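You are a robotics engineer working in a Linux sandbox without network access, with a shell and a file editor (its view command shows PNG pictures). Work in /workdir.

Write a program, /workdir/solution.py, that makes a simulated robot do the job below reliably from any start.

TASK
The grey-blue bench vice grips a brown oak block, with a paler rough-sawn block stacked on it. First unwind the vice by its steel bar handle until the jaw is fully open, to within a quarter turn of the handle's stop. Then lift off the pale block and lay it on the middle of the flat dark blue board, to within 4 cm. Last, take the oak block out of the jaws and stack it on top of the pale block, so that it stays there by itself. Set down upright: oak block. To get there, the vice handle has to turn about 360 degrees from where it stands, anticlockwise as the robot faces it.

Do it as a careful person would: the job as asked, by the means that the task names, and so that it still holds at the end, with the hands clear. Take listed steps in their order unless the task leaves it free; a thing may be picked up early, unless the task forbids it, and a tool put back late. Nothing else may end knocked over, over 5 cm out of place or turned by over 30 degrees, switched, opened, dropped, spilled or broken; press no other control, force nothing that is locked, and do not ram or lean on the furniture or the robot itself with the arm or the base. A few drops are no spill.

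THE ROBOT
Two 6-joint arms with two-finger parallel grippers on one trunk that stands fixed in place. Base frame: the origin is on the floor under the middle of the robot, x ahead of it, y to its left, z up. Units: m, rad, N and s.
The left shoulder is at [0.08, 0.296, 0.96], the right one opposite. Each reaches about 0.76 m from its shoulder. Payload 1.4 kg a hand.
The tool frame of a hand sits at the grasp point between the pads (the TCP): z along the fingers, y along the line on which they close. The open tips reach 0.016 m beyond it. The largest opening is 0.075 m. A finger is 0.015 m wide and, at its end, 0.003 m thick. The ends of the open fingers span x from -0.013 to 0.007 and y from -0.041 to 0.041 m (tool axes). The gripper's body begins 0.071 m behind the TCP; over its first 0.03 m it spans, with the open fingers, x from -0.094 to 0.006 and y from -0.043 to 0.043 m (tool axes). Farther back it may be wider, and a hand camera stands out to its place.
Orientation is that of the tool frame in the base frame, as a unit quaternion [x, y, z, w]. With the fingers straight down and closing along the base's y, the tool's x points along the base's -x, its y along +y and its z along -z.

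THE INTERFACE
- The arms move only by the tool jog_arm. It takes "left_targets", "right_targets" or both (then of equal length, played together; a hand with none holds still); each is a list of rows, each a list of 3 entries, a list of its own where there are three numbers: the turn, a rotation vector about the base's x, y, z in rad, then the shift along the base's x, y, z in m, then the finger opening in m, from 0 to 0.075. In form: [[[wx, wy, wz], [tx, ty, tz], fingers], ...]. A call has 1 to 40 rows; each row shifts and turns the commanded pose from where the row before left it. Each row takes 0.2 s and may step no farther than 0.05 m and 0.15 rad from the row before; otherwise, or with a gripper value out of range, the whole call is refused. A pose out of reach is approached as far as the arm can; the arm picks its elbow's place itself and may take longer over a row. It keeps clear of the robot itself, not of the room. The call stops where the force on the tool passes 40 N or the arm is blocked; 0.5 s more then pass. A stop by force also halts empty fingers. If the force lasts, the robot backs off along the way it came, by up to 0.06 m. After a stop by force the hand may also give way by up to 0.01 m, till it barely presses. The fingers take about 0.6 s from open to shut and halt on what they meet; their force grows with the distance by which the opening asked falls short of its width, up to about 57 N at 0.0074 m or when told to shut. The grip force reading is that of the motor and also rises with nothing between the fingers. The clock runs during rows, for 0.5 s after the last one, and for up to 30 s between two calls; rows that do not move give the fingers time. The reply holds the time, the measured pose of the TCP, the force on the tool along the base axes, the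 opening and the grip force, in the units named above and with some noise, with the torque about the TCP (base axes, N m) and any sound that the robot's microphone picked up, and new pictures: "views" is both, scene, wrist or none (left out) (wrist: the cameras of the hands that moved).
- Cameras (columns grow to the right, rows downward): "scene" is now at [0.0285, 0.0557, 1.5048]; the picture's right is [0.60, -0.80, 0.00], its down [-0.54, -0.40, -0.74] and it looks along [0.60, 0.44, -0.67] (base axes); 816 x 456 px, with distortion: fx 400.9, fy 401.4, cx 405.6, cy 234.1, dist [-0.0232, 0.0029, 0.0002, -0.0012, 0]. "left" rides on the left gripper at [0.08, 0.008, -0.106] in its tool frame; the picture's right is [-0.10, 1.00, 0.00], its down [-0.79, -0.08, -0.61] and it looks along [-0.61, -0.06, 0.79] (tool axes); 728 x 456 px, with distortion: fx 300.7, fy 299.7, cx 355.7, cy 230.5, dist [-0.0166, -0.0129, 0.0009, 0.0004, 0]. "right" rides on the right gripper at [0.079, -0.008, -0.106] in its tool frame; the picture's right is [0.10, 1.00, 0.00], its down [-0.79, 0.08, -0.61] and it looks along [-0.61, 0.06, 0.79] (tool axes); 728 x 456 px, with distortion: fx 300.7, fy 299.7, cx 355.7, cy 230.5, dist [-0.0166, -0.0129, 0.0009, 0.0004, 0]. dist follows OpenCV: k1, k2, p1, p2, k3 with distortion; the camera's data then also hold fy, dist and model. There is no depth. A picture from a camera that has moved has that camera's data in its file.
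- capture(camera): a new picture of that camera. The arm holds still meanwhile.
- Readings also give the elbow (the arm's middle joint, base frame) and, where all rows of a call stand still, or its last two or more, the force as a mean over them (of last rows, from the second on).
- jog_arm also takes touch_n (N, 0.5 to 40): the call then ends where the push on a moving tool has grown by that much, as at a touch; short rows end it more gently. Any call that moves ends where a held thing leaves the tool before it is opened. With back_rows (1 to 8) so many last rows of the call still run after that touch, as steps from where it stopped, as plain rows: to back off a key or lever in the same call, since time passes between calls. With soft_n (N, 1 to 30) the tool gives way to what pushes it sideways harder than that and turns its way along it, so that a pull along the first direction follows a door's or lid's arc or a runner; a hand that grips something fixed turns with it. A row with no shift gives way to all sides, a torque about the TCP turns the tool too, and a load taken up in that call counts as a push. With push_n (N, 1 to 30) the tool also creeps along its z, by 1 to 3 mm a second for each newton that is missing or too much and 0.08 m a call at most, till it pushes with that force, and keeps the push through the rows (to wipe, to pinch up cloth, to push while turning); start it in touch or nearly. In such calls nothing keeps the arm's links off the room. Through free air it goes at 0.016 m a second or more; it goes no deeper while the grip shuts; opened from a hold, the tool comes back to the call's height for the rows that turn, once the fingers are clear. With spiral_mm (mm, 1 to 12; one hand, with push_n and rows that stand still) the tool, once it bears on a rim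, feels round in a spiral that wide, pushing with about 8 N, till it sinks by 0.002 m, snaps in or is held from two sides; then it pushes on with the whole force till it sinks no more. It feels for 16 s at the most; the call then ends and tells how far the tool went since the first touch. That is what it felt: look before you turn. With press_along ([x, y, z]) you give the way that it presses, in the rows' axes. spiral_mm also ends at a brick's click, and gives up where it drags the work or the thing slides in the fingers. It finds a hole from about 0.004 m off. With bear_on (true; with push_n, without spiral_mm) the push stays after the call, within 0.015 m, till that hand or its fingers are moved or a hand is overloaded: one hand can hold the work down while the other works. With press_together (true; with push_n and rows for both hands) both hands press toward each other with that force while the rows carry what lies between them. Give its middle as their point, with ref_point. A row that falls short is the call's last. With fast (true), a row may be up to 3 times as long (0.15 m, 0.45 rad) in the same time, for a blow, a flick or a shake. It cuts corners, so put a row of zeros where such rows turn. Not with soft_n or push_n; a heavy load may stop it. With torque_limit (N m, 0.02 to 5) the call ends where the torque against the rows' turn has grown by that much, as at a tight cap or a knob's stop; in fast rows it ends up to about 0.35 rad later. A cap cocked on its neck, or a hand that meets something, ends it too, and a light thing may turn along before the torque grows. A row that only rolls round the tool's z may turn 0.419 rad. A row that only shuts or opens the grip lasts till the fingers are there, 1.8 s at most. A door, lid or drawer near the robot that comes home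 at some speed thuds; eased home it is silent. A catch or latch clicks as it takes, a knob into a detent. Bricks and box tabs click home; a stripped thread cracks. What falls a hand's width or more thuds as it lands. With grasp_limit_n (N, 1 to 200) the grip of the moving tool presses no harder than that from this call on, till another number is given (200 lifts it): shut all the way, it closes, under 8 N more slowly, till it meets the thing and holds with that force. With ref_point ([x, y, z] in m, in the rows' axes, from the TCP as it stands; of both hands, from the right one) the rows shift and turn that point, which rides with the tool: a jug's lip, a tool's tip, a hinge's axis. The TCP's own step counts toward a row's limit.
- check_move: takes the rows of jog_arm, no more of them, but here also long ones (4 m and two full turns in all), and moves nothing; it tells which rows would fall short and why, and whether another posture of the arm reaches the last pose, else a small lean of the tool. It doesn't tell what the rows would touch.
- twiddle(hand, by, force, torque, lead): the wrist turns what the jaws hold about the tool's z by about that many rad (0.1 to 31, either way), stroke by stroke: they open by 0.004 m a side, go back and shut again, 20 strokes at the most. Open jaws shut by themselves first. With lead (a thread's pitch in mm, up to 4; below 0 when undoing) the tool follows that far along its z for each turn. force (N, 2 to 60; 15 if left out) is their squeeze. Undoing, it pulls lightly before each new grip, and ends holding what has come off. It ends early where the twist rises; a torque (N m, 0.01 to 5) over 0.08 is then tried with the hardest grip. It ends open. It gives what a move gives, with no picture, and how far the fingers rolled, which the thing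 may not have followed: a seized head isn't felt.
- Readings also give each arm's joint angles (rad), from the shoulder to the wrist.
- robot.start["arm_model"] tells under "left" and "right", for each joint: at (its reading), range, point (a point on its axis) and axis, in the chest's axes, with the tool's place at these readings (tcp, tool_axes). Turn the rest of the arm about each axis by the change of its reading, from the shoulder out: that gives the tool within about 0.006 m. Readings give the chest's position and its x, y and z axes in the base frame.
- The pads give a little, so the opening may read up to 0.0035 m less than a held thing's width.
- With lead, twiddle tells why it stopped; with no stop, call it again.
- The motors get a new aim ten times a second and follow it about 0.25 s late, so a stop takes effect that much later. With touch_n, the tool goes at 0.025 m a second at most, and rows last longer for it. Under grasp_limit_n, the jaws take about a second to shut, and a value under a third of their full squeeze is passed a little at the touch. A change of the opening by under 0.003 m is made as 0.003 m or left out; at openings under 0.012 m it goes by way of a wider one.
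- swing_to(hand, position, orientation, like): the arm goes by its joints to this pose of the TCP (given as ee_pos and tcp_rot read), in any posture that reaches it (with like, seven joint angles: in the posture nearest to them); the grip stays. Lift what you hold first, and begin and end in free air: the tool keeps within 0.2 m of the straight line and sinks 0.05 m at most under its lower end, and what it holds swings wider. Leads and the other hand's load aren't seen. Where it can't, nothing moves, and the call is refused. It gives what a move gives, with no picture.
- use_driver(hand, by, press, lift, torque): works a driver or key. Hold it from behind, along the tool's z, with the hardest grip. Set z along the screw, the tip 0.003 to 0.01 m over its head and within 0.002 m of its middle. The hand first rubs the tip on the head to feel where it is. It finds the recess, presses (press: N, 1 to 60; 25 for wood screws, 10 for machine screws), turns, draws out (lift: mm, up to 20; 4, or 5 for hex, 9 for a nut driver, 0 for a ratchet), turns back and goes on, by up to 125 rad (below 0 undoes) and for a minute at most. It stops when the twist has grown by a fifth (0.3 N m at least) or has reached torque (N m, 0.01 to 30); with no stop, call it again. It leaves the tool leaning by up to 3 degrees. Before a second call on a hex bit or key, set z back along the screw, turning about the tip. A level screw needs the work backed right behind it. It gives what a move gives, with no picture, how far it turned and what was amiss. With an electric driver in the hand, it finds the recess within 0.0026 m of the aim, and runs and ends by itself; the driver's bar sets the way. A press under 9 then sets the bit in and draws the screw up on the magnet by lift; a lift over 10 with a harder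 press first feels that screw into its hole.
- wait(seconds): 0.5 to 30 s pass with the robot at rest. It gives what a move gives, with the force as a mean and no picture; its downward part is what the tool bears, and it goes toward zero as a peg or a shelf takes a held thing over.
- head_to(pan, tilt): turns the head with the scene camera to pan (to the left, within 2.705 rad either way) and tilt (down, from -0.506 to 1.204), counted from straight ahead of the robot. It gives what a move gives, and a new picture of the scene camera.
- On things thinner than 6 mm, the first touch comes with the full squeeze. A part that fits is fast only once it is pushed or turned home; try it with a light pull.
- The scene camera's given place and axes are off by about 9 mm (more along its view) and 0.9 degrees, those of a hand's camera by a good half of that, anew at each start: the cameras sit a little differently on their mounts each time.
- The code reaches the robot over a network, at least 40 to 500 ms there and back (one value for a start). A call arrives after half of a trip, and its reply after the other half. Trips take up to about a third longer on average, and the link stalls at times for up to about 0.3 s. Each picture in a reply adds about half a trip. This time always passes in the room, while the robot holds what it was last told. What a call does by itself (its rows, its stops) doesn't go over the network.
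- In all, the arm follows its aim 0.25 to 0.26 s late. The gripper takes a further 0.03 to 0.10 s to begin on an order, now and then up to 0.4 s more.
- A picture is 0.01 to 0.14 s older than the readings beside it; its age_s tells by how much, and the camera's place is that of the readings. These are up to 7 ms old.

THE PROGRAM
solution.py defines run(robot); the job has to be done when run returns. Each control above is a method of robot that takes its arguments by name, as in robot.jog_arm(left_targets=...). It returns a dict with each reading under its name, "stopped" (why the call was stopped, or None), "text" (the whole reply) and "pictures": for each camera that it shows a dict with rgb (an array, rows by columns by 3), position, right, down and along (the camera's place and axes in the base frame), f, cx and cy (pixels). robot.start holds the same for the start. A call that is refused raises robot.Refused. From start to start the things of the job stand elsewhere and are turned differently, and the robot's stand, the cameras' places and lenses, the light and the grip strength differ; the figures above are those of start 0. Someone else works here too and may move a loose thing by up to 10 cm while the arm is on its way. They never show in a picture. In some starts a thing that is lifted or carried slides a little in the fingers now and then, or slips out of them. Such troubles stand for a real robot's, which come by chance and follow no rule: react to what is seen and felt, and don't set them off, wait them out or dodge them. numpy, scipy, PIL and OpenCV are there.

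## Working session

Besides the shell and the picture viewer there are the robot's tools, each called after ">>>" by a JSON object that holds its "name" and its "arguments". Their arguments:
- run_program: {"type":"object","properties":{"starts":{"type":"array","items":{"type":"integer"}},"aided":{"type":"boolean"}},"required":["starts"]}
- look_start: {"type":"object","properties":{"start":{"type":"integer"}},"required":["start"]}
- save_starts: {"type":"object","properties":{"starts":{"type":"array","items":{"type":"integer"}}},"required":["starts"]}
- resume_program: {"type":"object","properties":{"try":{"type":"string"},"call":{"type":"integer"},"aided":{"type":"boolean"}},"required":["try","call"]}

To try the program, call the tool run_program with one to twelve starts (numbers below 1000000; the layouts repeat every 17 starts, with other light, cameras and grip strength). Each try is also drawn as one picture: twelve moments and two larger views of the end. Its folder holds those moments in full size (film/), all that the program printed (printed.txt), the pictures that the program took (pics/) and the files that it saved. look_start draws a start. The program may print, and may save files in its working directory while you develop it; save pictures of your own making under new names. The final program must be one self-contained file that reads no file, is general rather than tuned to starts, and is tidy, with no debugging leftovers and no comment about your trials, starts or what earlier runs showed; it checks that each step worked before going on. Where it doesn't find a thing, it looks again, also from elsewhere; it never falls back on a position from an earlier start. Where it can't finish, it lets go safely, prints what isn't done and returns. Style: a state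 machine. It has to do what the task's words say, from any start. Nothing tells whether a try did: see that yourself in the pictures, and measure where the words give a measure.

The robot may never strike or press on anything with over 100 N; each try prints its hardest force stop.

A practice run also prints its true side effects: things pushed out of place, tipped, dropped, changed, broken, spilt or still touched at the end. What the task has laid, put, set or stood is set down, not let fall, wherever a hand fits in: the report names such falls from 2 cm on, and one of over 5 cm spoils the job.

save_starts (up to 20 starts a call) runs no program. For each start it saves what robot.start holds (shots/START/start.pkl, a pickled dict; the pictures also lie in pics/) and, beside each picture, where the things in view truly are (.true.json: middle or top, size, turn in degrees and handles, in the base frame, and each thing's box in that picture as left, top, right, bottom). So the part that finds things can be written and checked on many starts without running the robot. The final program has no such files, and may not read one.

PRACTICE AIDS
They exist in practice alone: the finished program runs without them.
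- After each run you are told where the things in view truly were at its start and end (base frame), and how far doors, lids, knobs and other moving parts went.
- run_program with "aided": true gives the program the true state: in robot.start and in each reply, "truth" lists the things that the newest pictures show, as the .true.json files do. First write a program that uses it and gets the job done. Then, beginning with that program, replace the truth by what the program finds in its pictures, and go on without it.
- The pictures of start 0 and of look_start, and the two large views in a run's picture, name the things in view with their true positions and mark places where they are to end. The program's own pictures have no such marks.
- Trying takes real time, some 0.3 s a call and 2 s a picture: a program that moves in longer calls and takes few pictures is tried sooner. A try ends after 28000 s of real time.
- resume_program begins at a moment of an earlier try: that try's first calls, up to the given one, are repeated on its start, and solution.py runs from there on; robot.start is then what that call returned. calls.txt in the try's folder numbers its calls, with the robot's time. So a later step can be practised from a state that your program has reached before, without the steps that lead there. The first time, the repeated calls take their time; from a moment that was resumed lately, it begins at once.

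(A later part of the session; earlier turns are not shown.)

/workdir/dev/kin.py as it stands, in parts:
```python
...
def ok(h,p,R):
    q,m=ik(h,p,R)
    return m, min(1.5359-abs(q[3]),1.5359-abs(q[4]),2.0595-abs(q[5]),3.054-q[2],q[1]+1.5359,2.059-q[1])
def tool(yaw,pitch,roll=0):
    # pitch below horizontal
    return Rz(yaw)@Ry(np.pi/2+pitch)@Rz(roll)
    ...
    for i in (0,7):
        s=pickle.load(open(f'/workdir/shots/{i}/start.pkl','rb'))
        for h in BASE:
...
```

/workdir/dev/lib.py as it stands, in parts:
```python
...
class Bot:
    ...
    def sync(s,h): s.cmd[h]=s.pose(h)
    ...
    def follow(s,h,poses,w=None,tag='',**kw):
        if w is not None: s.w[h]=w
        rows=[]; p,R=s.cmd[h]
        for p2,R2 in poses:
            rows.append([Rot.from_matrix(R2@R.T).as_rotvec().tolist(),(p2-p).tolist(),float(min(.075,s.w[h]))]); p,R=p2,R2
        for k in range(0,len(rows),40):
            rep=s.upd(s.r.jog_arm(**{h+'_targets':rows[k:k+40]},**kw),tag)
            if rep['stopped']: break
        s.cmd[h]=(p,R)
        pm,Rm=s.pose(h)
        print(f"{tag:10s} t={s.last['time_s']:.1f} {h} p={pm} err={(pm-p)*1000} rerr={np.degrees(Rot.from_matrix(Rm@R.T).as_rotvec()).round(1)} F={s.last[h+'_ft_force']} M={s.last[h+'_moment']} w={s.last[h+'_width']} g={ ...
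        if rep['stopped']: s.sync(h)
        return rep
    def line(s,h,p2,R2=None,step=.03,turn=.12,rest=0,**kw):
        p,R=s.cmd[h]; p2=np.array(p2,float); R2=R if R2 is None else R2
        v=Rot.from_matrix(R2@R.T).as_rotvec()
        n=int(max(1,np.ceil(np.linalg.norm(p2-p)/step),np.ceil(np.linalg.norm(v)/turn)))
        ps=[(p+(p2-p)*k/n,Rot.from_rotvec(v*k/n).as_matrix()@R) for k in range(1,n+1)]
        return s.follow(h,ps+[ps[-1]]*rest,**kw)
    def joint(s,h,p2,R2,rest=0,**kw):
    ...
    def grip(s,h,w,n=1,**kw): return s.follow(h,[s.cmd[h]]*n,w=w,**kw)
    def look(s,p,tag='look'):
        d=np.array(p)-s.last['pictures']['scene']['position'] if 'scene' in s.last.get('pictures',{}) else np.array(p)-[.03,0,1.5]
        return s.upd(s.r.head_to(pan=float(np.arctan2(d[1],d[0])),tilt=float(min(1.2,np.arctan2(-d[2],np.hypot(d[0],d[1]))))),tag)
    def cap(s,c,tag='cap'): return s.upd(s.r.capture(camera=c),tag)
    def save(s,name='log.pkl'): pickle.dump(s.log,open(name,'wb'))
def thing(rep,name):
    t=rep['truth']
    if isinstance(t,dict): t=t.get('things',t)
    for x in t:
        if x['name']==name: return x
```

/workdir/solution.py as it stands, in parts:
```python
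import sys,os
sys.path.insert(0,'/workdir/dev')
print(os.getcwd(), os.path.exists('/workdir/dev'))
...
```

View /workdir/runs/002_start0/film.png

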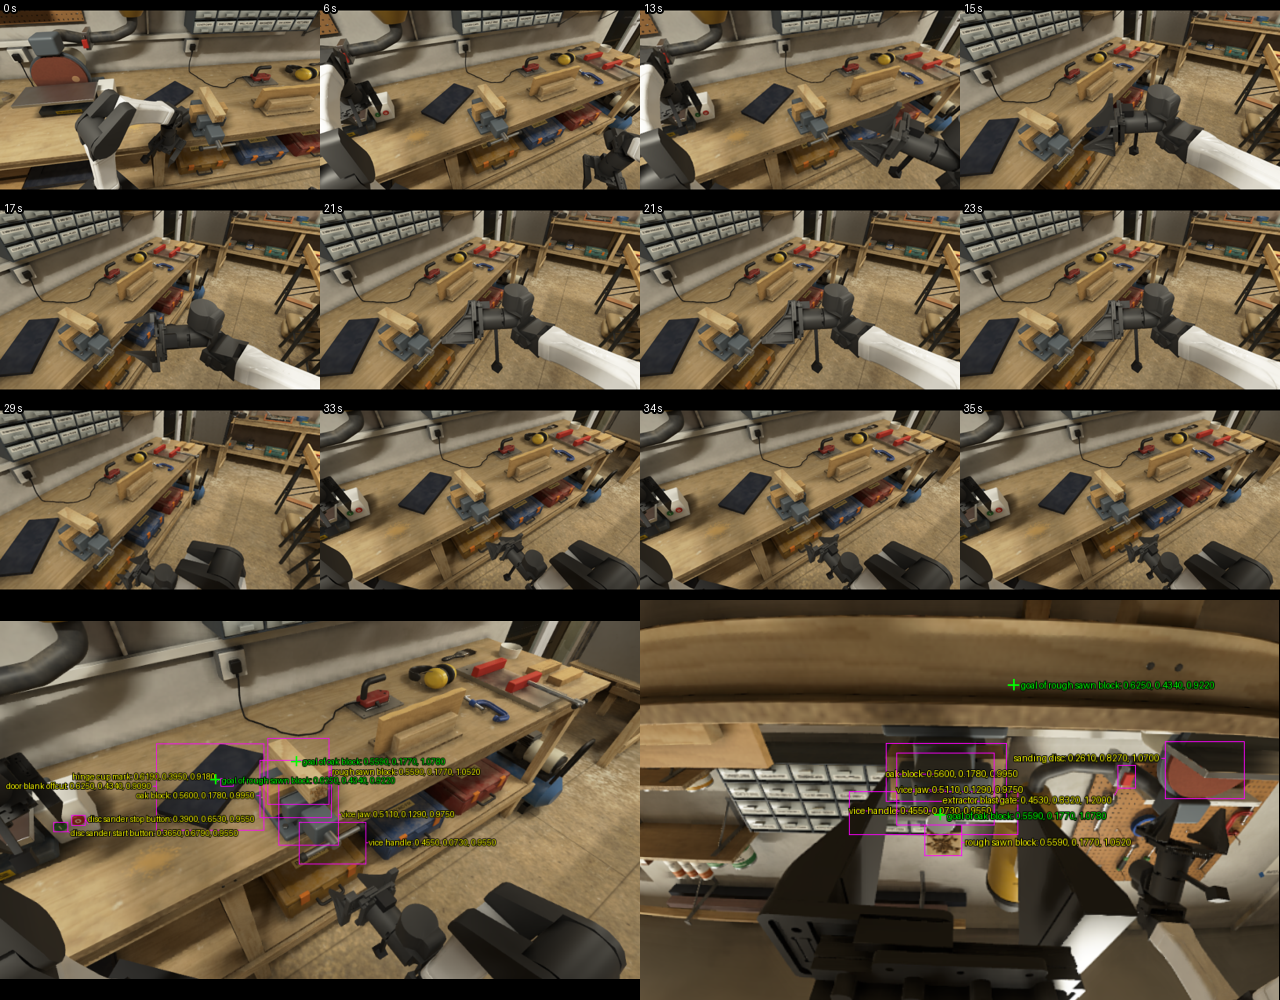

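```bash
cd /workdir/runs/002_start0; python3 -c "
from PIL import Image
W=Image.new('RGB',(1600,1200))
for j,n in enumerate(['007','008','009']):
    W.paste(Image.open(f'pics/{n}_scene.png').crop((260,160,600,415)).resize((800,600),Image.LANCZOS),((j%2)*800,(j//2)*600))
W.paste(Image.open('pics/013_right.png'),(830,650))
W.save('/tmp/z.png')
"
```

```text
(no output)
```

View /tmp/z.png

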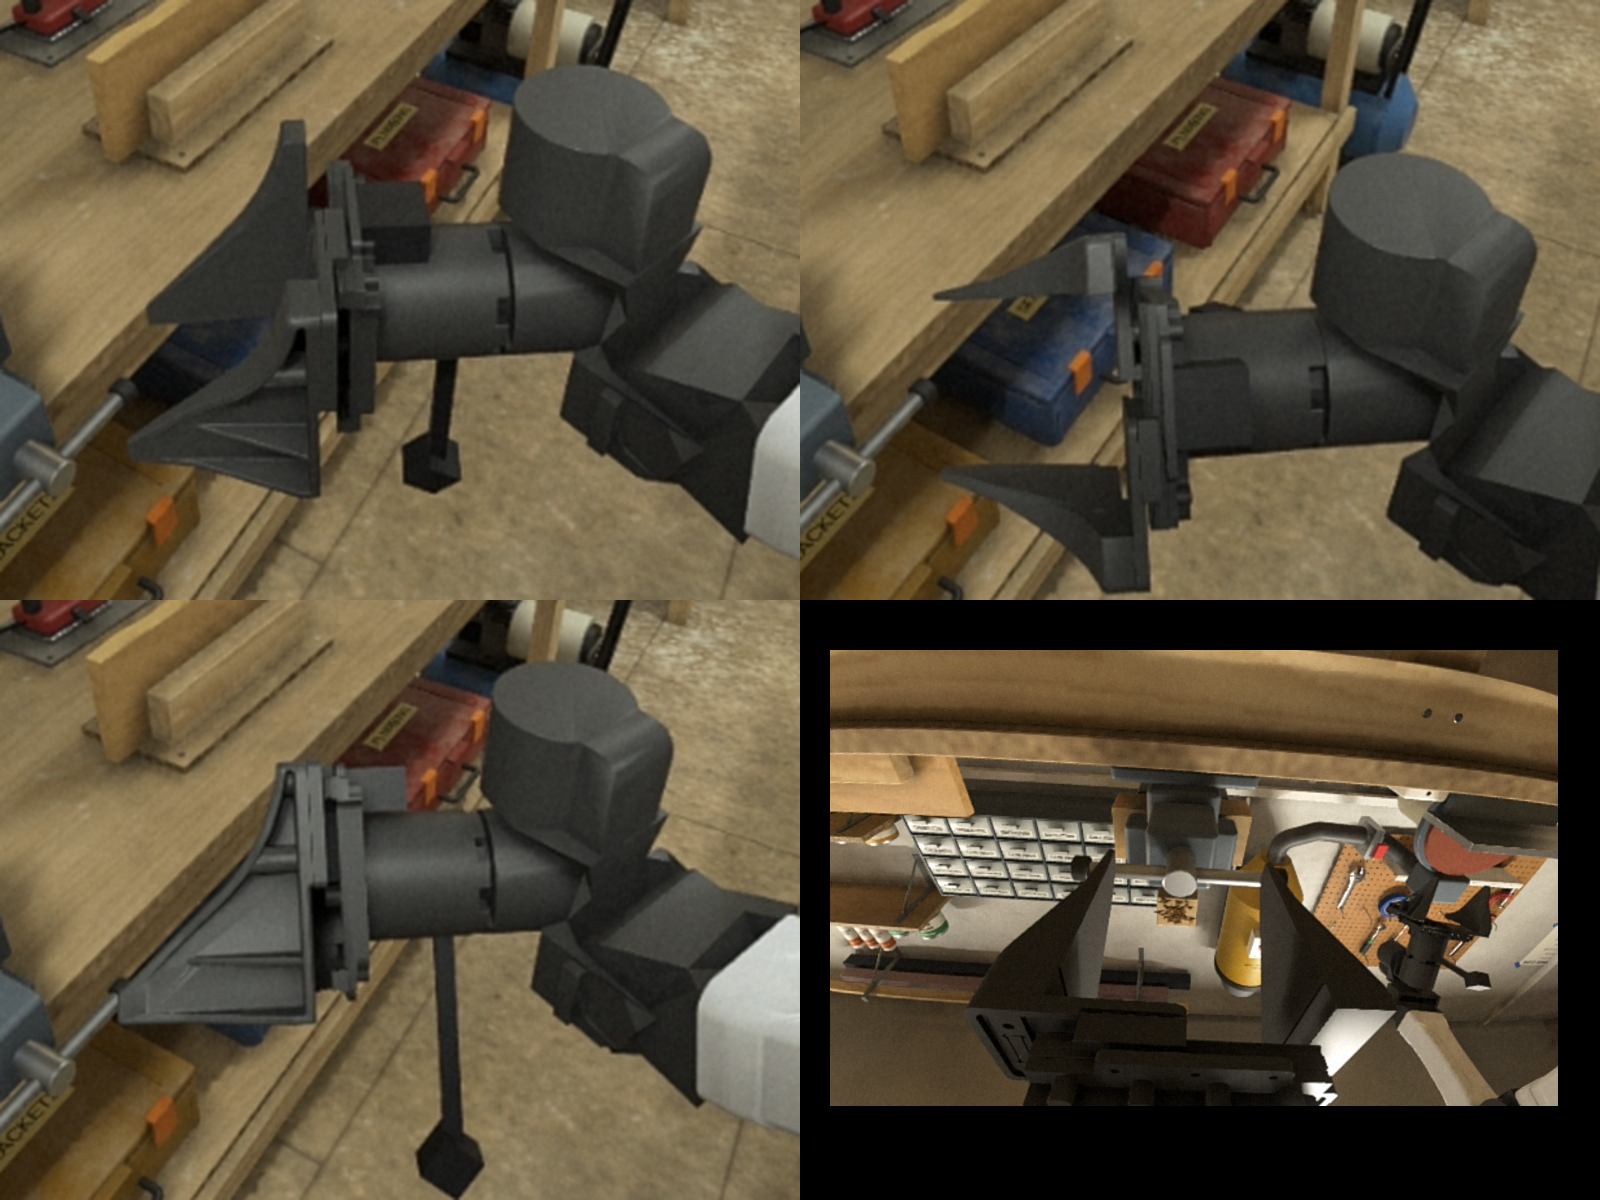

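```bash
cd /workdir/dev; cat > viz.py <<'E'
import numpy as np, cv2, pickle, json
from kin import *
def proj(c,P):
    P=np.asarray(P,float); d=P-c['position']
    z=d@c['along']; x=d@c['right']/z; y=d@c['down']/z
    k1,k2,p1,p2,k3=c['dist']; r=x*x+y*y; g=1+r*(k1+r*(k2+r*k3))
    return np.stack([c['f']*(x*g+2*p1*x*y+p2*(r+2*x*x))+c['cx'],c['fy']*(y*g+p1*(r+2*y*y)+2*p2*x*y)+c['cy']],-1)
def boxedges(lo,hi):
    E=[]
    for a in range(3):
        b,c=(a+1)%3,(a+2)%3
        for i in(lo[b],hi[b]):
            for j in(lo[c],hi[c]):
                p=np.zeros(3);q=np.zeros(3);p[a]=lo[a];q[a]=hi[a];p[b]=q[b]=i;p[c]=q[c]=j;E.append((p,q))
    return E
class Canvas:
    def __init__(s,c,roi=None,k=3):
        s.c=c; im=c['rgb']; 
        if roi is None: roi=(0,0,im.shape[1],im.shape[0])
        s.roi=roi; s.k=k
        M=np.array([[k,0,-k*roi[0]+(k-1)/2],[0,k,-k*roi[1]+(k-1)/2]],float)
        s.M=M; s.im=cv2.warpAffine(im,M,(int((roi[2]-roi[0])*k),int((roi[3]-roi[1])*k)),flags=cv2.INTER_CUBIC)
    def px(s,u): return np.asarray(u)@s.M[:,:2].T+s.M[:,2]
    def edges(s,E,p=np.zeros(3),R=np.eye(3),col=(0,255,0)):
        for a,b in E:
            t=np.linspace(0,1,8)[:,None]; P=(np.array(a)*(1-t)+np.array(b)*t)@R.T+p
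            if ((P-s.c['position'])@s.c['along']).min()<.02: continue
            cv2.polylines(s.im,[(s.px(proj(s.c,P))*16).astype(np.int32)],False,col,1,cv2.LINE_AA,4)
    def dots(s,U,col=(255,0,0),r=1):
        for u in s.px(U): cv2.circle(s.im,tuple((u*16).astype(int)),r*16,col,-1,cv2.LINE_AA,4)
def sheet(ims,cols,path='/tmp/z.png'):
    h=max(i.shape[0] for i in ims); w=max(i.shape[1] for i in ims); rows=-(-len(ims)//cols)
    W=np.zeros((h*rows,w*cols,3),np.uint8)
    for j,i in enumerate(ims): W[(j//cols)*h:(j//cols)*h+i.shape[0],(j%cols)*w:(j%cols)*w+i.shape[1]]=i
    cv2.imwrite(path,W[:,:,::-1])
E
cat > /tmp/o.py <<'E'
import sys; sys.path.insert(0,'/workdir/dev')
from viz import *
L=pickle.load(open('/workdir/runs/002_start0/log.pkl','rb'))
ims=[]
for i in (5,6,7):
    r=L[i][1]; c=r['pictures']['scene']; p=np.array(r['right_ee_pos']); R=Rot.from_quat(r['right_tcp_rot']).as_matrix()
    C=Canvas(c,(270,160,570,420),2.6)
    for s in(1,-1):
        y=s*.0375; pts=[(.007,y,.016),(-.008,y,.016),(-.06,y,-.045),(-.094,y,-.06),(-.094,y,-.071),(.007,y,-.071),(.007,y,.016)]
        C.edges(list(zip(pts,pts[1:])),p,R)
        pts=[(0,s*.041,.016),(0,s*.07,-.071),(0,y,-.071)]; C.edges(list(zip(pts,pts[1:])),p,R,(0,255,255))
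    C.edges(boxedges((-.094,-.043,-.101),(.006,.043,-.071)),p,R,(255,255,0))
    C.edges(boxedges((.075,-.02,-.125),(.1,.004,-.1)),p,R,(255,0,255))
    C.edges([((-.044,0,0),(-.044,0,-.166)),((-.044,0,-.166),(-.1,0,-.166))],p,R,(255,0,0))
    ims.append(C.im)
sheet(ims,2)
E
python3 /tmp/o.py
```

```text
(no output)
```

View /tmp/z.png

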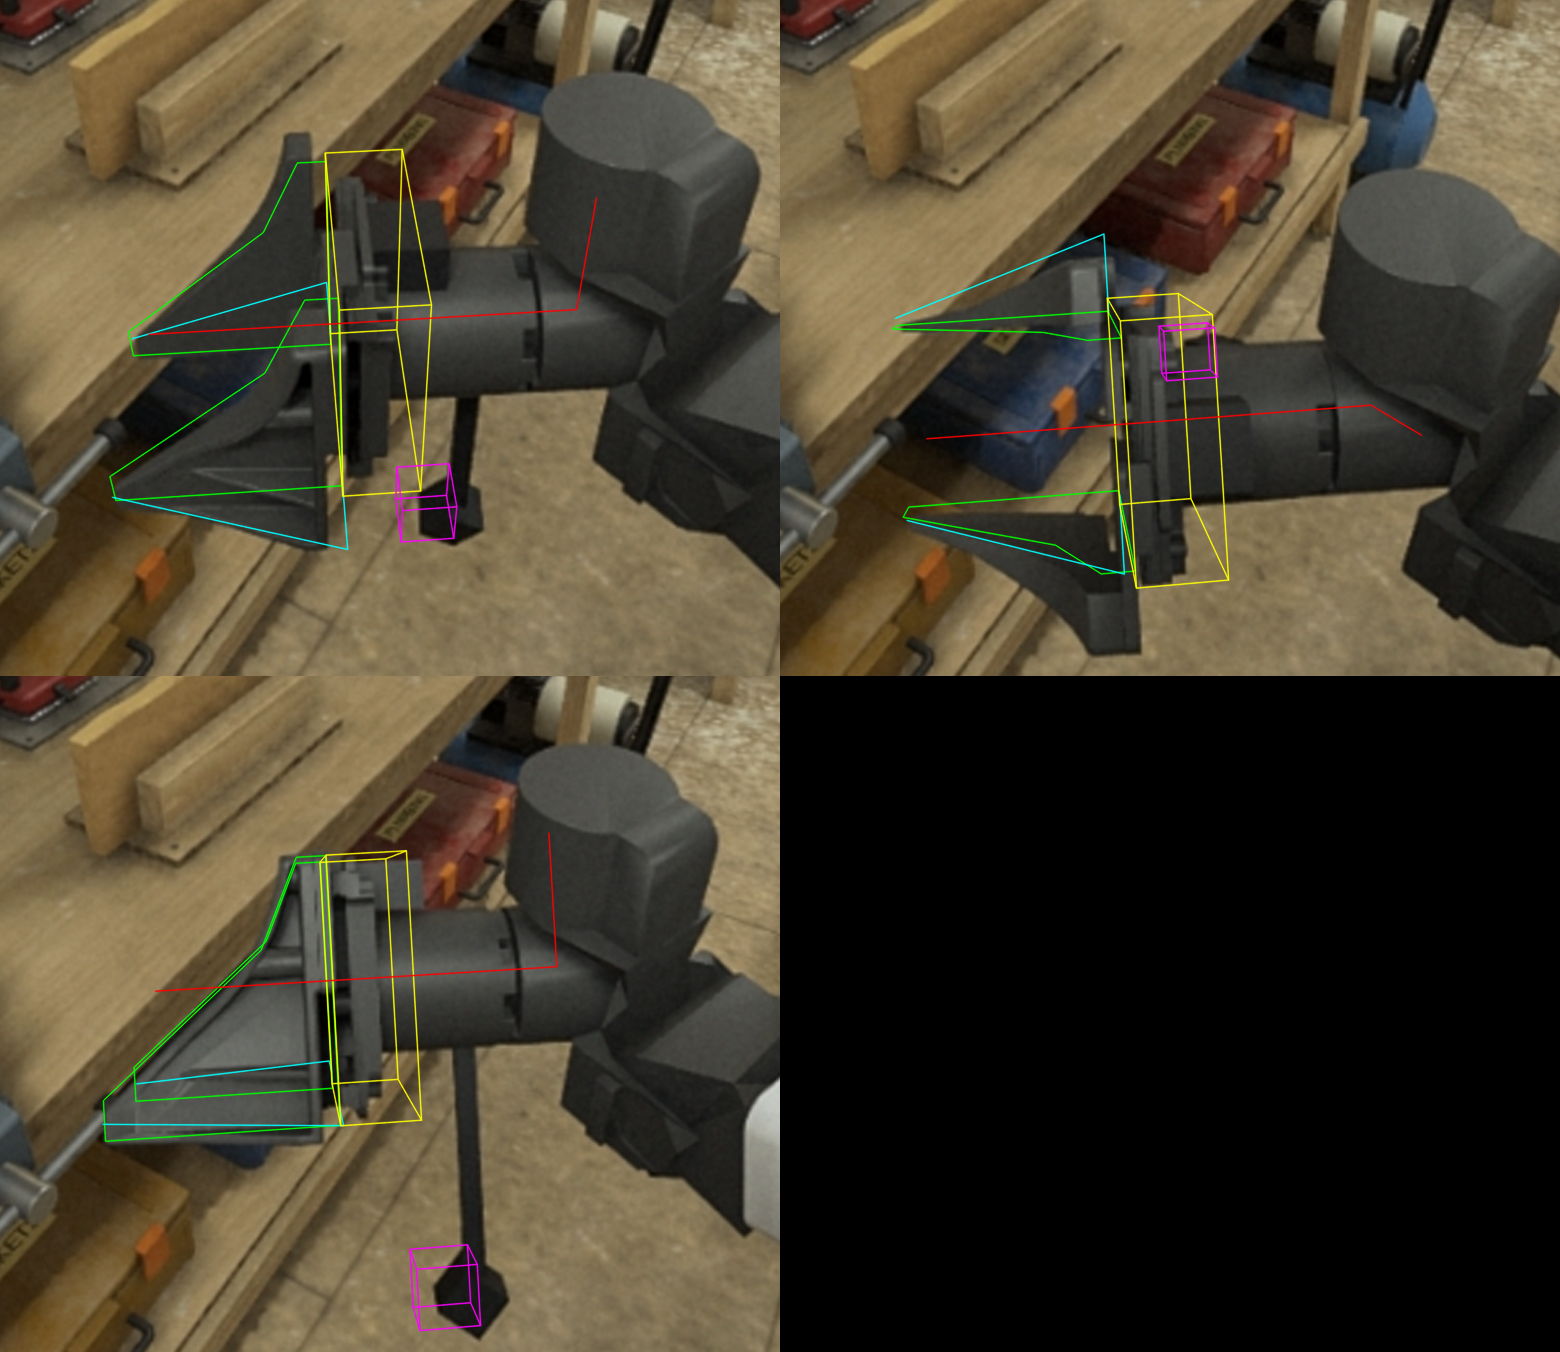

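```bash
cd /workdir/dev; cat > lay.py <<'E'
import json,numpy as np
LAY=[]
for i in range(17):
    t={x['name']:x for x in json.load(open(f'/workdir/shots/{i}/pics/000_scene.true.json'))['things']}
    LAY.append(dict(i=i,oak=np.array(t['oak block']['centre']),pale=np.array(t['rough sawn block']['centre']),hub=np.array(t['vice handle']['centre']),yaw=np.radians(t['oak block']['yaw']-90),board=np.array(t['door blank offcut']['centre']),byaw=np.radians(t['door blank offcut']['yaw'])))
E
cat > /tmp/a.py <<'E'
import sys; sys.path.insert(0,'/workdir/dev')
from kin import *; from lay import LAY
D=np.radians
for L in LAY:
    u=np.array([np.cos(L['yaw']),np.sin(L['yaw']),0]); s=''
    for back in(0,.05):
        for roll in(100,0,-100):
            m,j=ok('right',L['hub']-back*u,tool(L['yaw'],0,D(roll))); s+=f' {m*1000:4.0f}/{j:5.2f}'
        s+=' |'
    print(f"{L['i']:2d}",s)
E
python3 /tmp/a.py
cd /workdir; python3 - <<'E'
import re
s=open('dev/lib.py').read()
s=s.replace("            if rep['stopped']: break\n","            short='out of reach' in rep['text']\n            if rep['stopped'] or short: break\n")
s=s.replace("        if rep['stopped']: s.sync(h)\n","        ex=[l for l in rep['text'].split('\\n') if not l.startswith(('left_','right_','chest','head','time_s','left joints','right joints'))]\n        if ex: print('      ',ex)\n        if rep['stopped'] or short: s.sync(h)\n")
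open('dev/lib.py','w').write(s)
E
cat > solution.py <<'E'
import sys,os
sys.path.insert(0,'/workdir/dev')
from lib import *
def run(robot):
    b=Bot(robot)
    D=np.radians
    H=thing(robot.start,'vice handle'); hub=np.array(H['centre']); u=np.array(H['axis']); u/=np.linalg.norm(u); yaw=np.arctan2(u[1],u[0])
    p,R=b.cmd['left']; b.line('left',[p[0]-.02,p[1]+.01,1.02],tag='up')
    b.joint('left',[.25,.5,1.2],tool(D(50),D(40)),tag='away')
    b.look(hub)
    h='right'
    b.joint(h,hub-.12*u+[0,0,.05],tool(yaw,D(20),D(45)),tag='pre')
    b.joint(h,hub-.05*u,tool(yaw,0,D(90)),tag='pre2',views='both')
    def ang():
        r=b.cap('scene'); t=thing(r,'vice handle'); print('   handle',t and (t['now'],t['centre']))
    for k in range(3):
        b.line(h,hub,step=.01,tag='in',views='both' if k==0 else 'none')
        b.grip(h,0,tag='shut',views='both' if k==0 else 'none')
        for a in ((60,30,0,-30,-60,-90) if k<2 else (80,70,60)):
            b.line(h,hub,tool(yaw,0,D(a)),turn=.13,tag=f'turn{a}',rest=2)
            if a in(0,-90,60): ang()
        b.grip(h,.075,tag='open')
        b.line(h,hub-.04*u,step=.02,tag='out')
        b.line(h,hub-.04*u,tool(yaw,0,D(90)),turn=.14,tag='back')
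    ang()
    b.save()
E
```

```text
 0   229/ 0.24  230/ 0.41  232/ 0.23 |  278/ 0.11  280/ 0.32  282/ 0.10 |
 1   218/ 0.26  226/ 0.42  233/ 0.23 |  266/ 0.14  274/ 0.33  283/ 0.09 |
 2   218/ 0.26  226/ 0.42  233/ 0.23 |  266/ 0.14  274/ 0.33  283/ 0.09 |
 3   112/ 0.31  131/ 0.65  151/ 0.31 |  154/ 0.31  175/ 0.54  196/ 0.31 |
 4   124/ 0.31  148/ 0.60  173/ 0.31 |  161/ 0.31  188/ 0.51  216/ 0.27 |
 5   218/ 0.26  226/ 0.42  233/ 0.23 |  266/ 0.14  274/ 0.33  283/ 0.09 |
 6   268/ 0.13  234/ 0.41  203/ 0.31 |  302/ 0.04  265/ 0.35  231/ 0.23 |
 7   182/ 0.31  173/ 0.54  165/ 0.31 |  231/ 0.23  222/ 0.43  212/ 0.28 |
 8   155/ 0.31  166/ 0.56  178/ 0.31 |  201/ 0.31  214/ 0.45  227/ 0.24 |
 9   182/ 0.31  173/ 0.54  165/ 0.31 |  231/ 0.23  222/ 0.43  212/ 0.28 |
10   179/ 0.31  196/ 0.49  214/ 0.28 |  222/ 0.25  241/ 0.39  261/ 0.15 |
11   155/ 0.31  166/ 0.56  178/ 0.31 |  201/ 0.31  214/ 0.45  227/ 0.24 |
12   222/ 0.25  208/ 0.46  193/ 0.31 |  271/ 0.13  254/ 0.37  238/ 0.21 |
13   133/ 0.31  131/ 0.65  127/ 0.31 |  183/ 0.31  180/ 0.52  176/ 0.31 |
14   180/ 0.31  181/ 0.52  183/ 0.31 |  229/ 0.24  231/ 0.41  233/ 0.23 |
15   124/ 0.31  148/ 0.60  173/ 0.31 |  161/ 0.31  188/ 0.51  216/ 0.27 |
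16   180/ 0.31  181/ 0.52  183/ 0.31 |  229/ 0.24  231/ 0.41  233/ 0.23 |
```

>>> {"name": "run_program", "arguments": {"starts": [0], "aided": true}}

```text
start 0: the program ran to its end; ended at 79 s after 43 calls; force stops 0; side effects: none; picture: runs/003_start0/film.png
truly, at the start (base frame, m): vice handle middle [0.455, 0.073, 0.955], turned to 360.2 degrees (shut 0.0, open 2000.0); rough sawn block middle [0.559, 0.177, 1.052], turned 135.0 degrees; door blank offcut middle [0.625, 0.434, 0.909], turned 172.0 degrees; oak block middle [0.56, 0.178, 0.995], turned 135.0 degrees; vice jaw middle [0.511, 0.129, 0.975], slid to 0.009 (shut 0.0, open 0.05); hinge cup mark middle [0.619, 0.395, 0.918], slid to 0.0 (shut 0.0, open 0.012)
truly, at the end (base frame, m): vice handle middle [0.448, 0.067, 0.955], turned to 3.1 degrees (shut 0.0, open 2000.0); rough sawn block middle [0.559, 0.177, 1.052], turned 135.0 degrees; door blank offcut middle [0.625, 0.434, 0.909], turned 172.0 degrees; oak block middle [0.56, 0.178, 0.995], turned 135.0 degrees; vice jaw middle [0.505, 0.123, 0.975], slid to 0.0001 (shut 0.0, open 0.05); disc sander stop button middle [0.39, 0.653, 0.955], slid to -0.0 (shut 0.0, open 0.003); disc sander start button middle [0.365, 0.679, 0.955], slid to -0.0 (shut 0.0, open 0.003); hinge cup mark middle [0.619, 0.395, 0.918], slid to 0.0 (shut 0.0, open 0.012)
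truly, parts that move: vice handle turns from 0 (shut) to 2000 (open) degrees: 360.2 at the start, 3.1 to 360.2 on the way, 3.1 at the end; vice jaw slides from 0 (shut) to 50 (open) mm: 9 at the start, 0.1 to 9 on the way, 0.1 at the end; hinge cup mark slides from 0 (shut) to 12 (open) mm: 0 at the start, 0 to 0 on the way, 0 at the end; sanding disc turns from 0 (shut) to 360 (open) degrees: 0 at the start, 0 to 0 on the way, 0 at the end; extractor blast gate slides from 0 (shut) to 85 (open) mm: 0 at the start, 0 to 0 on the way, 0 at the end; disc sander stop button slides from 0 (shut) to 3 (open) mm: -0 at the start, -0 to -0 on the way, -0 at the end; disc sander start button slides from 0 (shut) to 3 (open) mm: -0 at the start, -0 to -0 on the way, -0 at the end
  1.4] rerr=[0.9 0.6 0.5] F=[-5.0, -5.4, -0.2] M=[0.21, 0.05, 0.17] w=0.0256 g=57.0 stop=None
   handle (93.3, [0.45, 0.068, 0.955])
turn-30    t=51.5 right p=[0.453  0.071  0.9571] err=[-2.  -2.   2.1] rerr=[0.4 0.9 0.4] F=[-6.0, -6.7, 2.6] M=[0.0, 0.22, 0.34] w=0.0256 g=56.8 stop=None
turn-60    t=53.7 right p=[0.4522 0.071  0.9571] err=[-2.8 -2.   2.1] rerr=[ 0.4  0.9 -0.1] F=[-6.2, -6.8, 4.6] M=[-0.11, 0.44, 0.41] w=0.0256 g=57.0 stop=None
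turn-90    t=56.0 right p=[0.4523 0.0703 0.9566] err=[-2.7 -2.7  1.6] rerr=[ 0.5  0.5 -0.4] F=[-8.1, -6.7, 2.5] M=[-0.09, 0.33, 0.16] w=0.0256 g=56.7 stop=None
   handle (3.1, [0.448, 0.067, 0.955])
open       t=58.4 right p=[0.4515 0.0704 0.9569] err=[-3.5 -2.6  1.9] rerr=[ 0.6  0.5 -0.5] F=[-0.9, 0.0, 1.4] M=[-0.03, 0.01, 0.0] w=0.0745 g=0.0 stop=None
out        t=59.8 right p=[0.4286 0.0462 0.9494] err=[ 1.8843  1.4843 -5.6   ] rerr=[-0.4  0.8 -0. ] F=[2.9, 3.2, -2.6] M=[-0.04, 0.06, -0.03] w=0.0745 g=0.1 stop=None
back       t=65.2 right p=[0.4259 0.0448 0.9551] err=[-0.8157  0.0843  0.1   ] rerr=[-0.5  0.2  0.1] F=[-2.7, -0.6, 2.4] M=[-0.08, 0.02, -0.07] w=0.0745 g=0.1 stop=None
in         t=67.0 right p=[0.4546 0.0717 0.9603] err=[-0.4 -1.3  5.3] rerr=[ 0.2 -0.9  0.4] F=[-2.8, -3.1, 1.0] M=[0.06, -0.12, 0.08] w=0.0745 g=0.1 stop=None
shut       t=68.7 right p=[0.4548 0.0716 0.9581] err=[-0.2 -1.4  3.1] rerr=[-0.2 -0.3  0.2] F=[-2.9, -1.7, 0.1] M=[-0.02, -0.08, -0.03] w=0.0598 g=57.0 stop=None
turn80     t=70.3 right p=[0.4548 0.0718 0.9581] err=[-0.2 -1.2  3.1] rerr=[5.7 5.8 0.2] F=[-1.6, -1.9, 0.7] M=[1.62, 0.47, -0.08] w=0.0595 g=55.8 stop=None
turn70     t=72.0 right p=[0.4545 0.0726 0.9585] err=[-0.5 -0.4  3.5] rerr=[11.1 12.   0. ] F=[2.0, -0.7, -0.4] M=[2.96, 1.15, 0.3] w=0.0598 g=56.7 stop=None
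turn60     t=73.6 right p=[0.4534 0.0741 0.9588] err=[-1.6  1.1  3.8] rerr=[13.7 16.  -0.4] F=[0.3, -0.4, -1.2] M=[3.03, 2.03, 0.05] w=0.0613 g=57.4 stop=None
   handle (3.1, [0.448, 0.067, 0.955])
open       t=75.3 right p=[0.4594 0.0704 0.9577] err=[ 4.4 -2.6  2.7] rerr=[ 1.6 -0.  -0.8] F=[0.6, -1.6, -1.3] M=[0.08, 0.15, 0.09] w=0.075 g=0.2 stop=None
out        t=76.7 right p=[0.4274 0.0463 0.9498] err=[ 0.6843  1.5843 -5.2   ] rerr=[-0.4  0.9  0. ] F=[2.0, 2.6, -1.9] M=[0.02, 0.15, -0.02] w=0.075 g=0.0 stop=None
back       t=78.3 right p=[0.427  0.046  0.9577] err=[0.2843 1.2843 2.7   ] rerr=[-0.5 -0.1  0.1] F=[0.1, 1.4, 1.3] M=[-0.17, 0.08, -0.04] w=0.075 g=0.1 stop=None
   handle (3.1, [0.448, 0.067, 0.955])
```

```bash
cd /workdir/runs/003_start0; head -36 printed.txt | cut -c1-200; ls pics | grep png | tr '\n' ' '; cat > /tmp/o.py <<'E'
import sys; sys.path.insert(0,'/workdir/dev')
from viz import *
L=pickle.load(open('/workdir/runs/003_start0/log.pkl','rb'))
ims=[]
for t,r in L:
    if t in('pre2','in','shut') and 'right' in r['pictures']:
        ims.append(Canvas(r['pictures']['right'],(100,50,620,400),1.4).im); ims.append(Canvas(r['pictures']['scene'],(290,120,550,295),2.8).im)
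sheet(ims,2)
E
python3 /tmp/o.py
```

```text
up         t=1.7 left p=[0.2766 0.2527 1.0163] err=[-2.7 -1.2 -3.7] rerr=[ 0.1  0.7 -0. ] F=[-1.0, -0.9, -4.4] M=[0.03, -0.05, 0.04] w=0.075 g=0.1 stop=None
   target (np.float64(0.0763175546509538), np.float64(0.300106468629058))
away       t=4.5 left p=[0.2507 0.4994 1.1954] err=[ 0.7 -0.6 -4.6] rerr=[-1.1  0.8 -0.1] F=[0.4, -1.5, -4.6] M=[0.01, 0.01, 0.08] w=0.075 g=0.1 stop=None
   target (np.float64(0.2684627035859011), np.float64(0.6725173185545401))
pre        t=9.3 right p=[ 0.3726 -0.0129  1.0041] err=[ 2.4528 -1.0472 -0.9   ] rerr=[-0.8  0.2 -0.3] F=[5.1, 3.7, 1.7] M=[-0.15, 0.04, -0.02] w=0.075 g=0.1 stop=None
   target (np.float64(0.27804631451431083), np.float64(0.13918658156361863))
pre2       t=11.5 right p=[0.4202 0.0385 0.9588] err=[0.5553 0.8553 3.8   ] rerr=[-0.1 -0.4  0. ] F=[0.8, 0.3, 3.4] M=[-0.15, 0.05, 0.0] w=0.075 g=0.0 stop=None
in         t=13.8 right p=[0.4545 0.0711 0.9585] err=[-0.5 -1.9  3.5] rerr=[ 0.2 -0.7  0.2] F=[-4.1, -3.1, 1.9] M=[0.04, -0.1, 0.08] w=0.075 g=0.2 stop=None
shut       t=15.5 right p=[0.4545 0.0717 0.9533] err=[-0.5 -1.3 -1.7] rerr=[-0.3  0.   0.2] F=[-1.6, -2.0, 0.0] M=[-0.31, 0.23, -0.03] w=0.0256 g=57.7 stop=None
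turn60     t=18.0 right p=[0.455  0.0708 0.9541] err=[ 0.  -2.2 -0.9] rerr=[0.9 0.9 0.3] F=[-1.9, -3.2, 0.1] M=[-0.03, 0.22, -0.05] w=0.0256 g=56.7 stop=None
   handle (331.9, [0.454, 0.072, 0.955])
turn30     t=20.7 right p=[0.4544 0.0705 0.9552] err=[-0.6 -2.5  0.2] rerr=[1.2 1.2 0.5] F=[-2.7, -6.6, 0.5] M=[0.0, 0.28, 0.04] w=0.0256 g=57.2 stop=None
turn0      t=22.9 right p=[0.454  0.0702 0.9565] err=[-1.  -2.8  1.5] rerr=[1.1 0.6 0.5] F=[-4.3, -6.4, 0.5] M=[0.15, 0.13, 0.23] w=0.0256 g=57.0 stop=None
   handle (271.8, [0.453, 0.071, 0.955])
turn-30    t=25.5 right p=[0.4526 0.0705 0.9569] err=[-2.4 -2.5  1.9] rerr=[0.3 0.8 0.4] F=[-6.0, -6.8, 4.1] M=[-0.1, 0.35, 0.35] w=0.0256 g=56.5 stop=None
turn-60    t=27.7 right p=[0.4521 0.0702 0.957 ] err=[-2.9 -2.8  2. ] rerr=[ 0.4  0.7 -0.1] F=[-4.1, -6.3, 5.8] M=[-0.23, 0.49, 0.21] w=0.0256 g=56.8 stop=None
turn-90    t=29.9 right p=[0.4518 0.0698 0.9565] err=[-3.2 -3.2  1.5] rerr=[ 0.6  0.6 -0.4] F=[-8.2, -6.2, 4.0] M=[-0.21, 0.49, 0.16] w=0.0256 g=56.2 stop=None
   handle (181.6, [0.452, 0.07, 0.955])
open       t=31.9 right p=[0.4537 0.0719 0.9589] err=[-1.3 -1.1  3.9] rerr=[ 0.6  0.1 -0.3] F=[-1.7, -1.8, 2.7] M=[0.06, 0.02, -0.02] w=0.075 g=0.1 stop=None
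out        t=33.3 right p=[0.4286 0.0458 0.9487] err=[ 1.8843  1.0843 -6.3   ] rerr=[-0.2  0.8 -0.1] F=[2.3, 2.1, -2.1] M=[-0.06, 0.14, 0.09] w=0.075 g=0.1 stop=None
back       t=38.7 right p=[0.4254 0.0446 0.9556] err=[-1.3157 -0.1157  0.6   ] rerr=[-0.4  0.2  0.1] F=[-3.8, -1.3, 1.1] M=[-0.01, -0.09, -0.09] w=0.075 g=0.1 stop=None
in         t=40.5 right p=[0.4547 0.0722 0.9593] err=[-0.3 -0.8  4.3] rerr=[ 0.1 -0.6  0.4] F=[-3.4, -3.1, 1.3] M=[0.02, -0.12, 0.09] w=0.075 g=0.1 stop=None
shut       t=41.9 right p=[0.4552 0.0719 0.9533] err=[ 0.2 -1.1 -1.7] rerr=[-0.4  0.   0.1] F=[0.3, -1.3, 0.0] M=[-0.09, -0.01, 0.04] w=0.0256 g=56.7 stop=None
turn60     t=44.1 right p=[0.4551 0.0713 0.9541] err=[ 0.1 -1.7 -0.9] rerr=[1.1 1.1 0.3] F=[-1.6, -3.7, 0.4] M=[0.01, 0.23, -0.08] w=0.0256 g=56.8 stop=None
   handle (153.8, [0.451, 0.069, 0.955])
turn30     t=46.7 right p=[0.4552 0.0708 0.9554] err=[ 0.2 -2.2  0.4] rerr=[1.  0.6 0.3] F=[-2.1, -4.9, -0.5] M=[0.09, 0.08, -0.01] w=0.0256 g=57.1 stop=None
turn0      t=48.9 right p=[0.4543 0.0707 0.9564] err=[-0.7 -2.3  1.4] rerr=[0.9 0.6 0.5] F=[-5.0, -5.4, -0.2] M=[0.21, 0.05, 0.17] w=0.0256 g=57.0 stop=None
   handle (93.3, [0.45, 0.068, 0.955])
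turn-30    t=51.5 right p=[0.453  0.071  0.9571] err=[-2.  -2.   2.1] rerr=[0.4 0.9 0.4] F=[-6.0, -6.7, 2.6] M=[0.0, 0.22, 0.34] w=0.0256 g=56.8 stop=None
turn-60    t=53.7 right p=[0.4522 0.071  0.9571] err=[-2.8 -2.   2.1] rerr=[ 0.4  0.9 -0.1] F=[-6.2, -6.8, 4.6] M=[-0.11, 0.44, 0.41] w=0.0256 g=57.0 stop=None
turn-90    t=56.0 right p=[0.4523 0.0703 0.9566] err=[-2.7 -2.7  1.6] rerr=[ 0.5  0.5 -0.4] F=[-8.1, -6.7, 2.5] M=[-0.09, 0.33, 0.16] w=0.0256 g=56.7 stop=None
   handle (3.1, [0.448, 0.067, 0.955])
open       t=58.4 right p=[0.4515 0.0704 0.9569] err=[-3.5 -2.6  1.9] rerr=[ 0.6  0.5 -0.5] F=[-0.9, 0.0, 1.4] M=[-0.03, 0.01, 0.0] w=0.0745 g=0.0 stop=None
out        t=59.8 right p=[0.4286 0.0462 0.9494] err=[ 1.8843  1.4843 -5.6   ] rerr=[-0.4  0.8 -0. ] F=[2.9, 3.2, -2.6] M=[-0.04, 0.06, -0.03] w=0.0745 g=0.1 stop=None
back       t=65.2 right p=[0.4259 0.0448 0.9551] err=[-0.8157  0.0843  0.1   ] rerr=[-0.5  0.2  0.1] F=[-2.7, -0.6, 2.4] M=[-0.08, 0.02, -0.07] w=0.0745 g=0.1 stop=None
in         t=67.0 right p=[0.4546 0.0717 0.9603] err=[-0.4 -1.3  5.3] rerr=[ 0.2 -0.9  0.4] F=[-2.8, -3.1, 1.0] M=[0.06, -0.12, 0.08] w=0.0745 g=0.1 stop=None
000_left.png 000_right.png 000_scene.png 003_scene.png 005_right.png 005_scene.png 006_right.png 006_scene.png 007_right.png 007_scene.png 009_scene.png 012_scene.png 017_scene.png 026_scene.png 029_scene.png 034_scene.png 045_scene.png 049_scene.png 
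```

View /tmp/z.png

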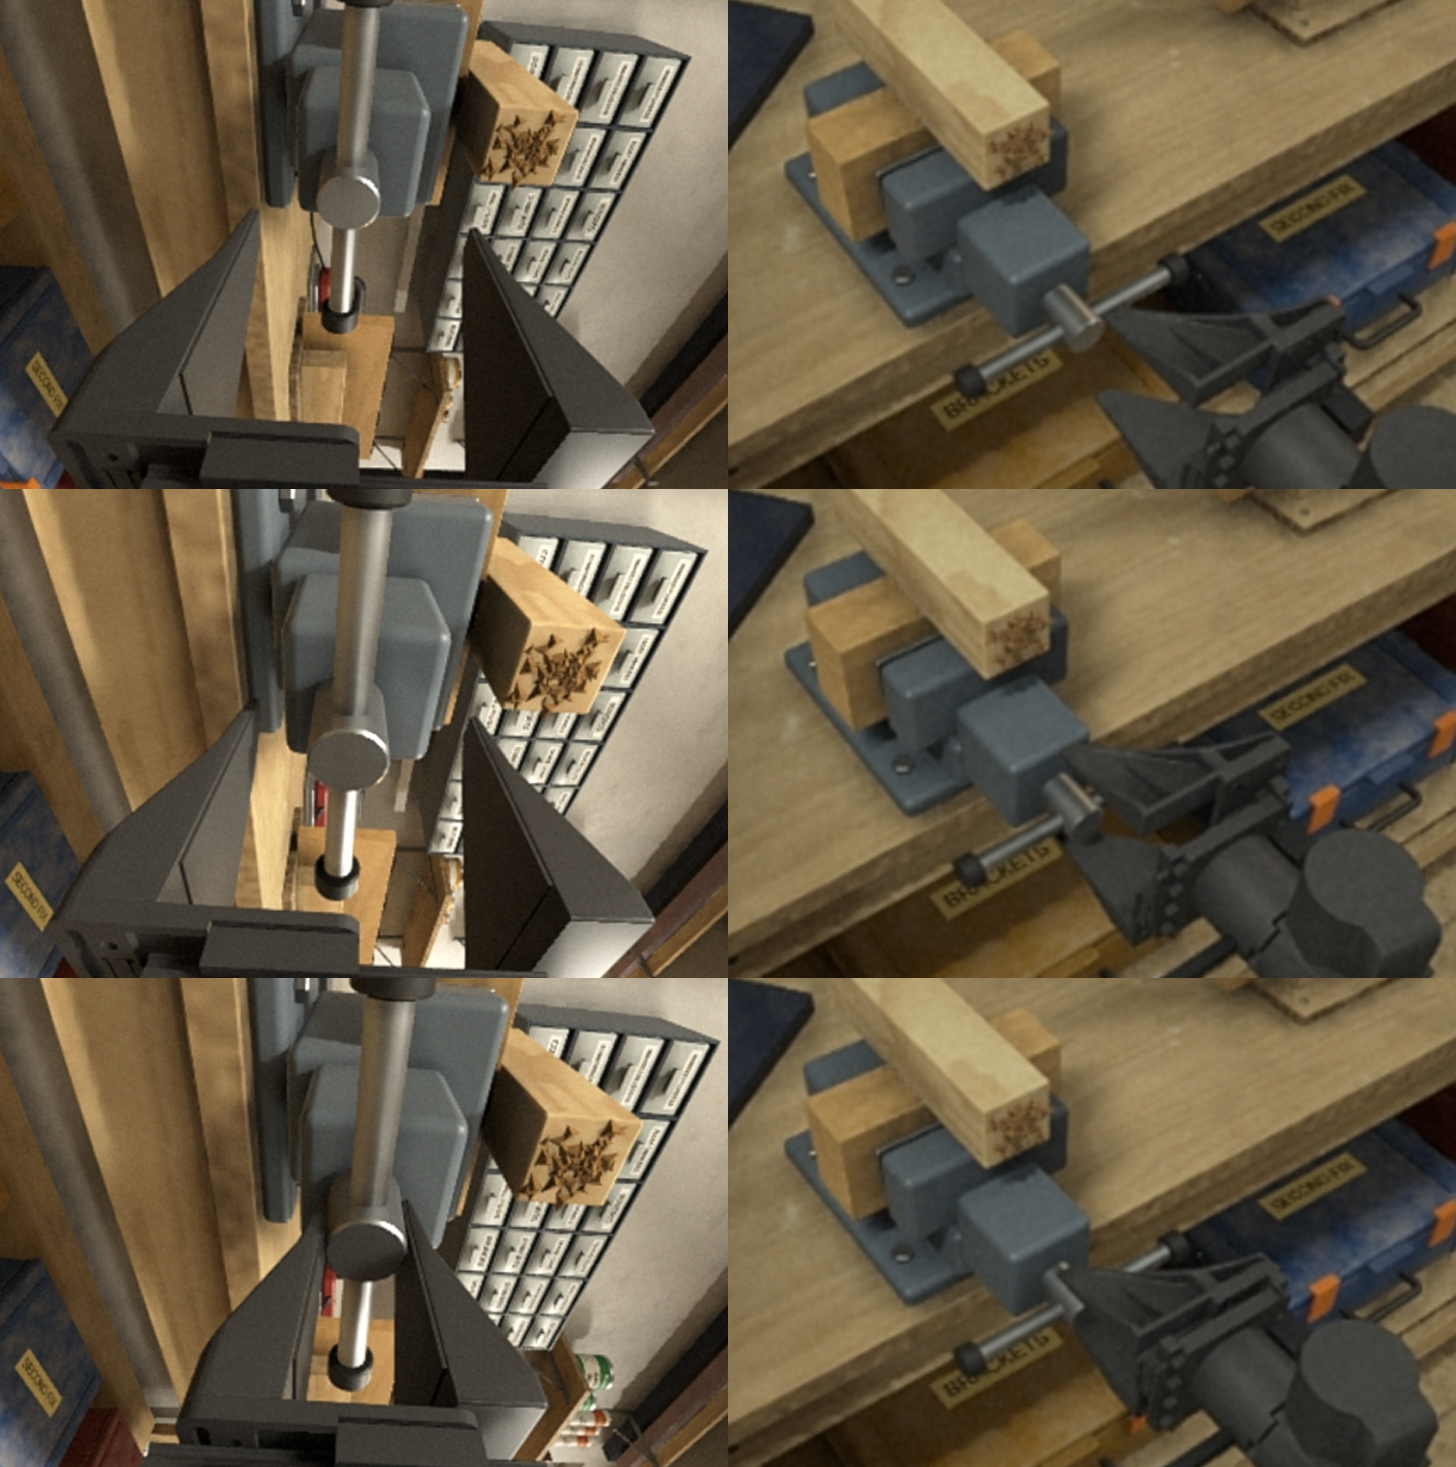

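```bash
cd /workdir/dev; cat > /tmp/o.py <<'E'
import sys; sys.path.insert(0,'/workdir/dev')
from viz import *
from lay import LAY
from scipy.optimize import least_squares
# hand-picked correspondences are not needed: draw the guess
B={'plate':((-.085,-.075,0),(.085,.075,.015)),'fix':((.0225,-.055,.015),(.06,.055,.1)),'jaw':((-.06,-.055,.05),(-.0225,.055,.1)),'nut':((-.125,-.03,.025),(-.065,.03,.085)),
'oak':((-.0225,-.08,.06),(.0225,.08,.13)),'pale':((-.091,-.0225,.13),(.089,.0225,.175))}
ims=[]
for i in (13,4,12,16):
    s=pickle.load(open(f'/workdir/shots/{i}/start.pkl','rb')); c=s['pictures']['scene']; L=LAY[i]
    p=np.r_[L['oak'][:2],.9]; R=Rz(L['yaw']); m=proj(c,p+R@[-.04,0,.08]); r=c['f']*.17/np.linalg.norm(p-c['position'])*1.1
    C=Canvas(c,(m[0]-r,m[1]-r,m[0]+r,m[1]+r),370/r)
    for n,(lo,hi) in B.items(): C.edges(boxedges(lo,hi),p,R,(0,255,0) if n in('oak','pale') else (255,0,0))
    C.edges([((-.148,-.07,.055),(-.148,.07,.055))],p,R,(255,255,0))
    ims.append(C.im)
sheet(ims,2)
E
python3 /tmp/o.py
```

```text
(no output)
```

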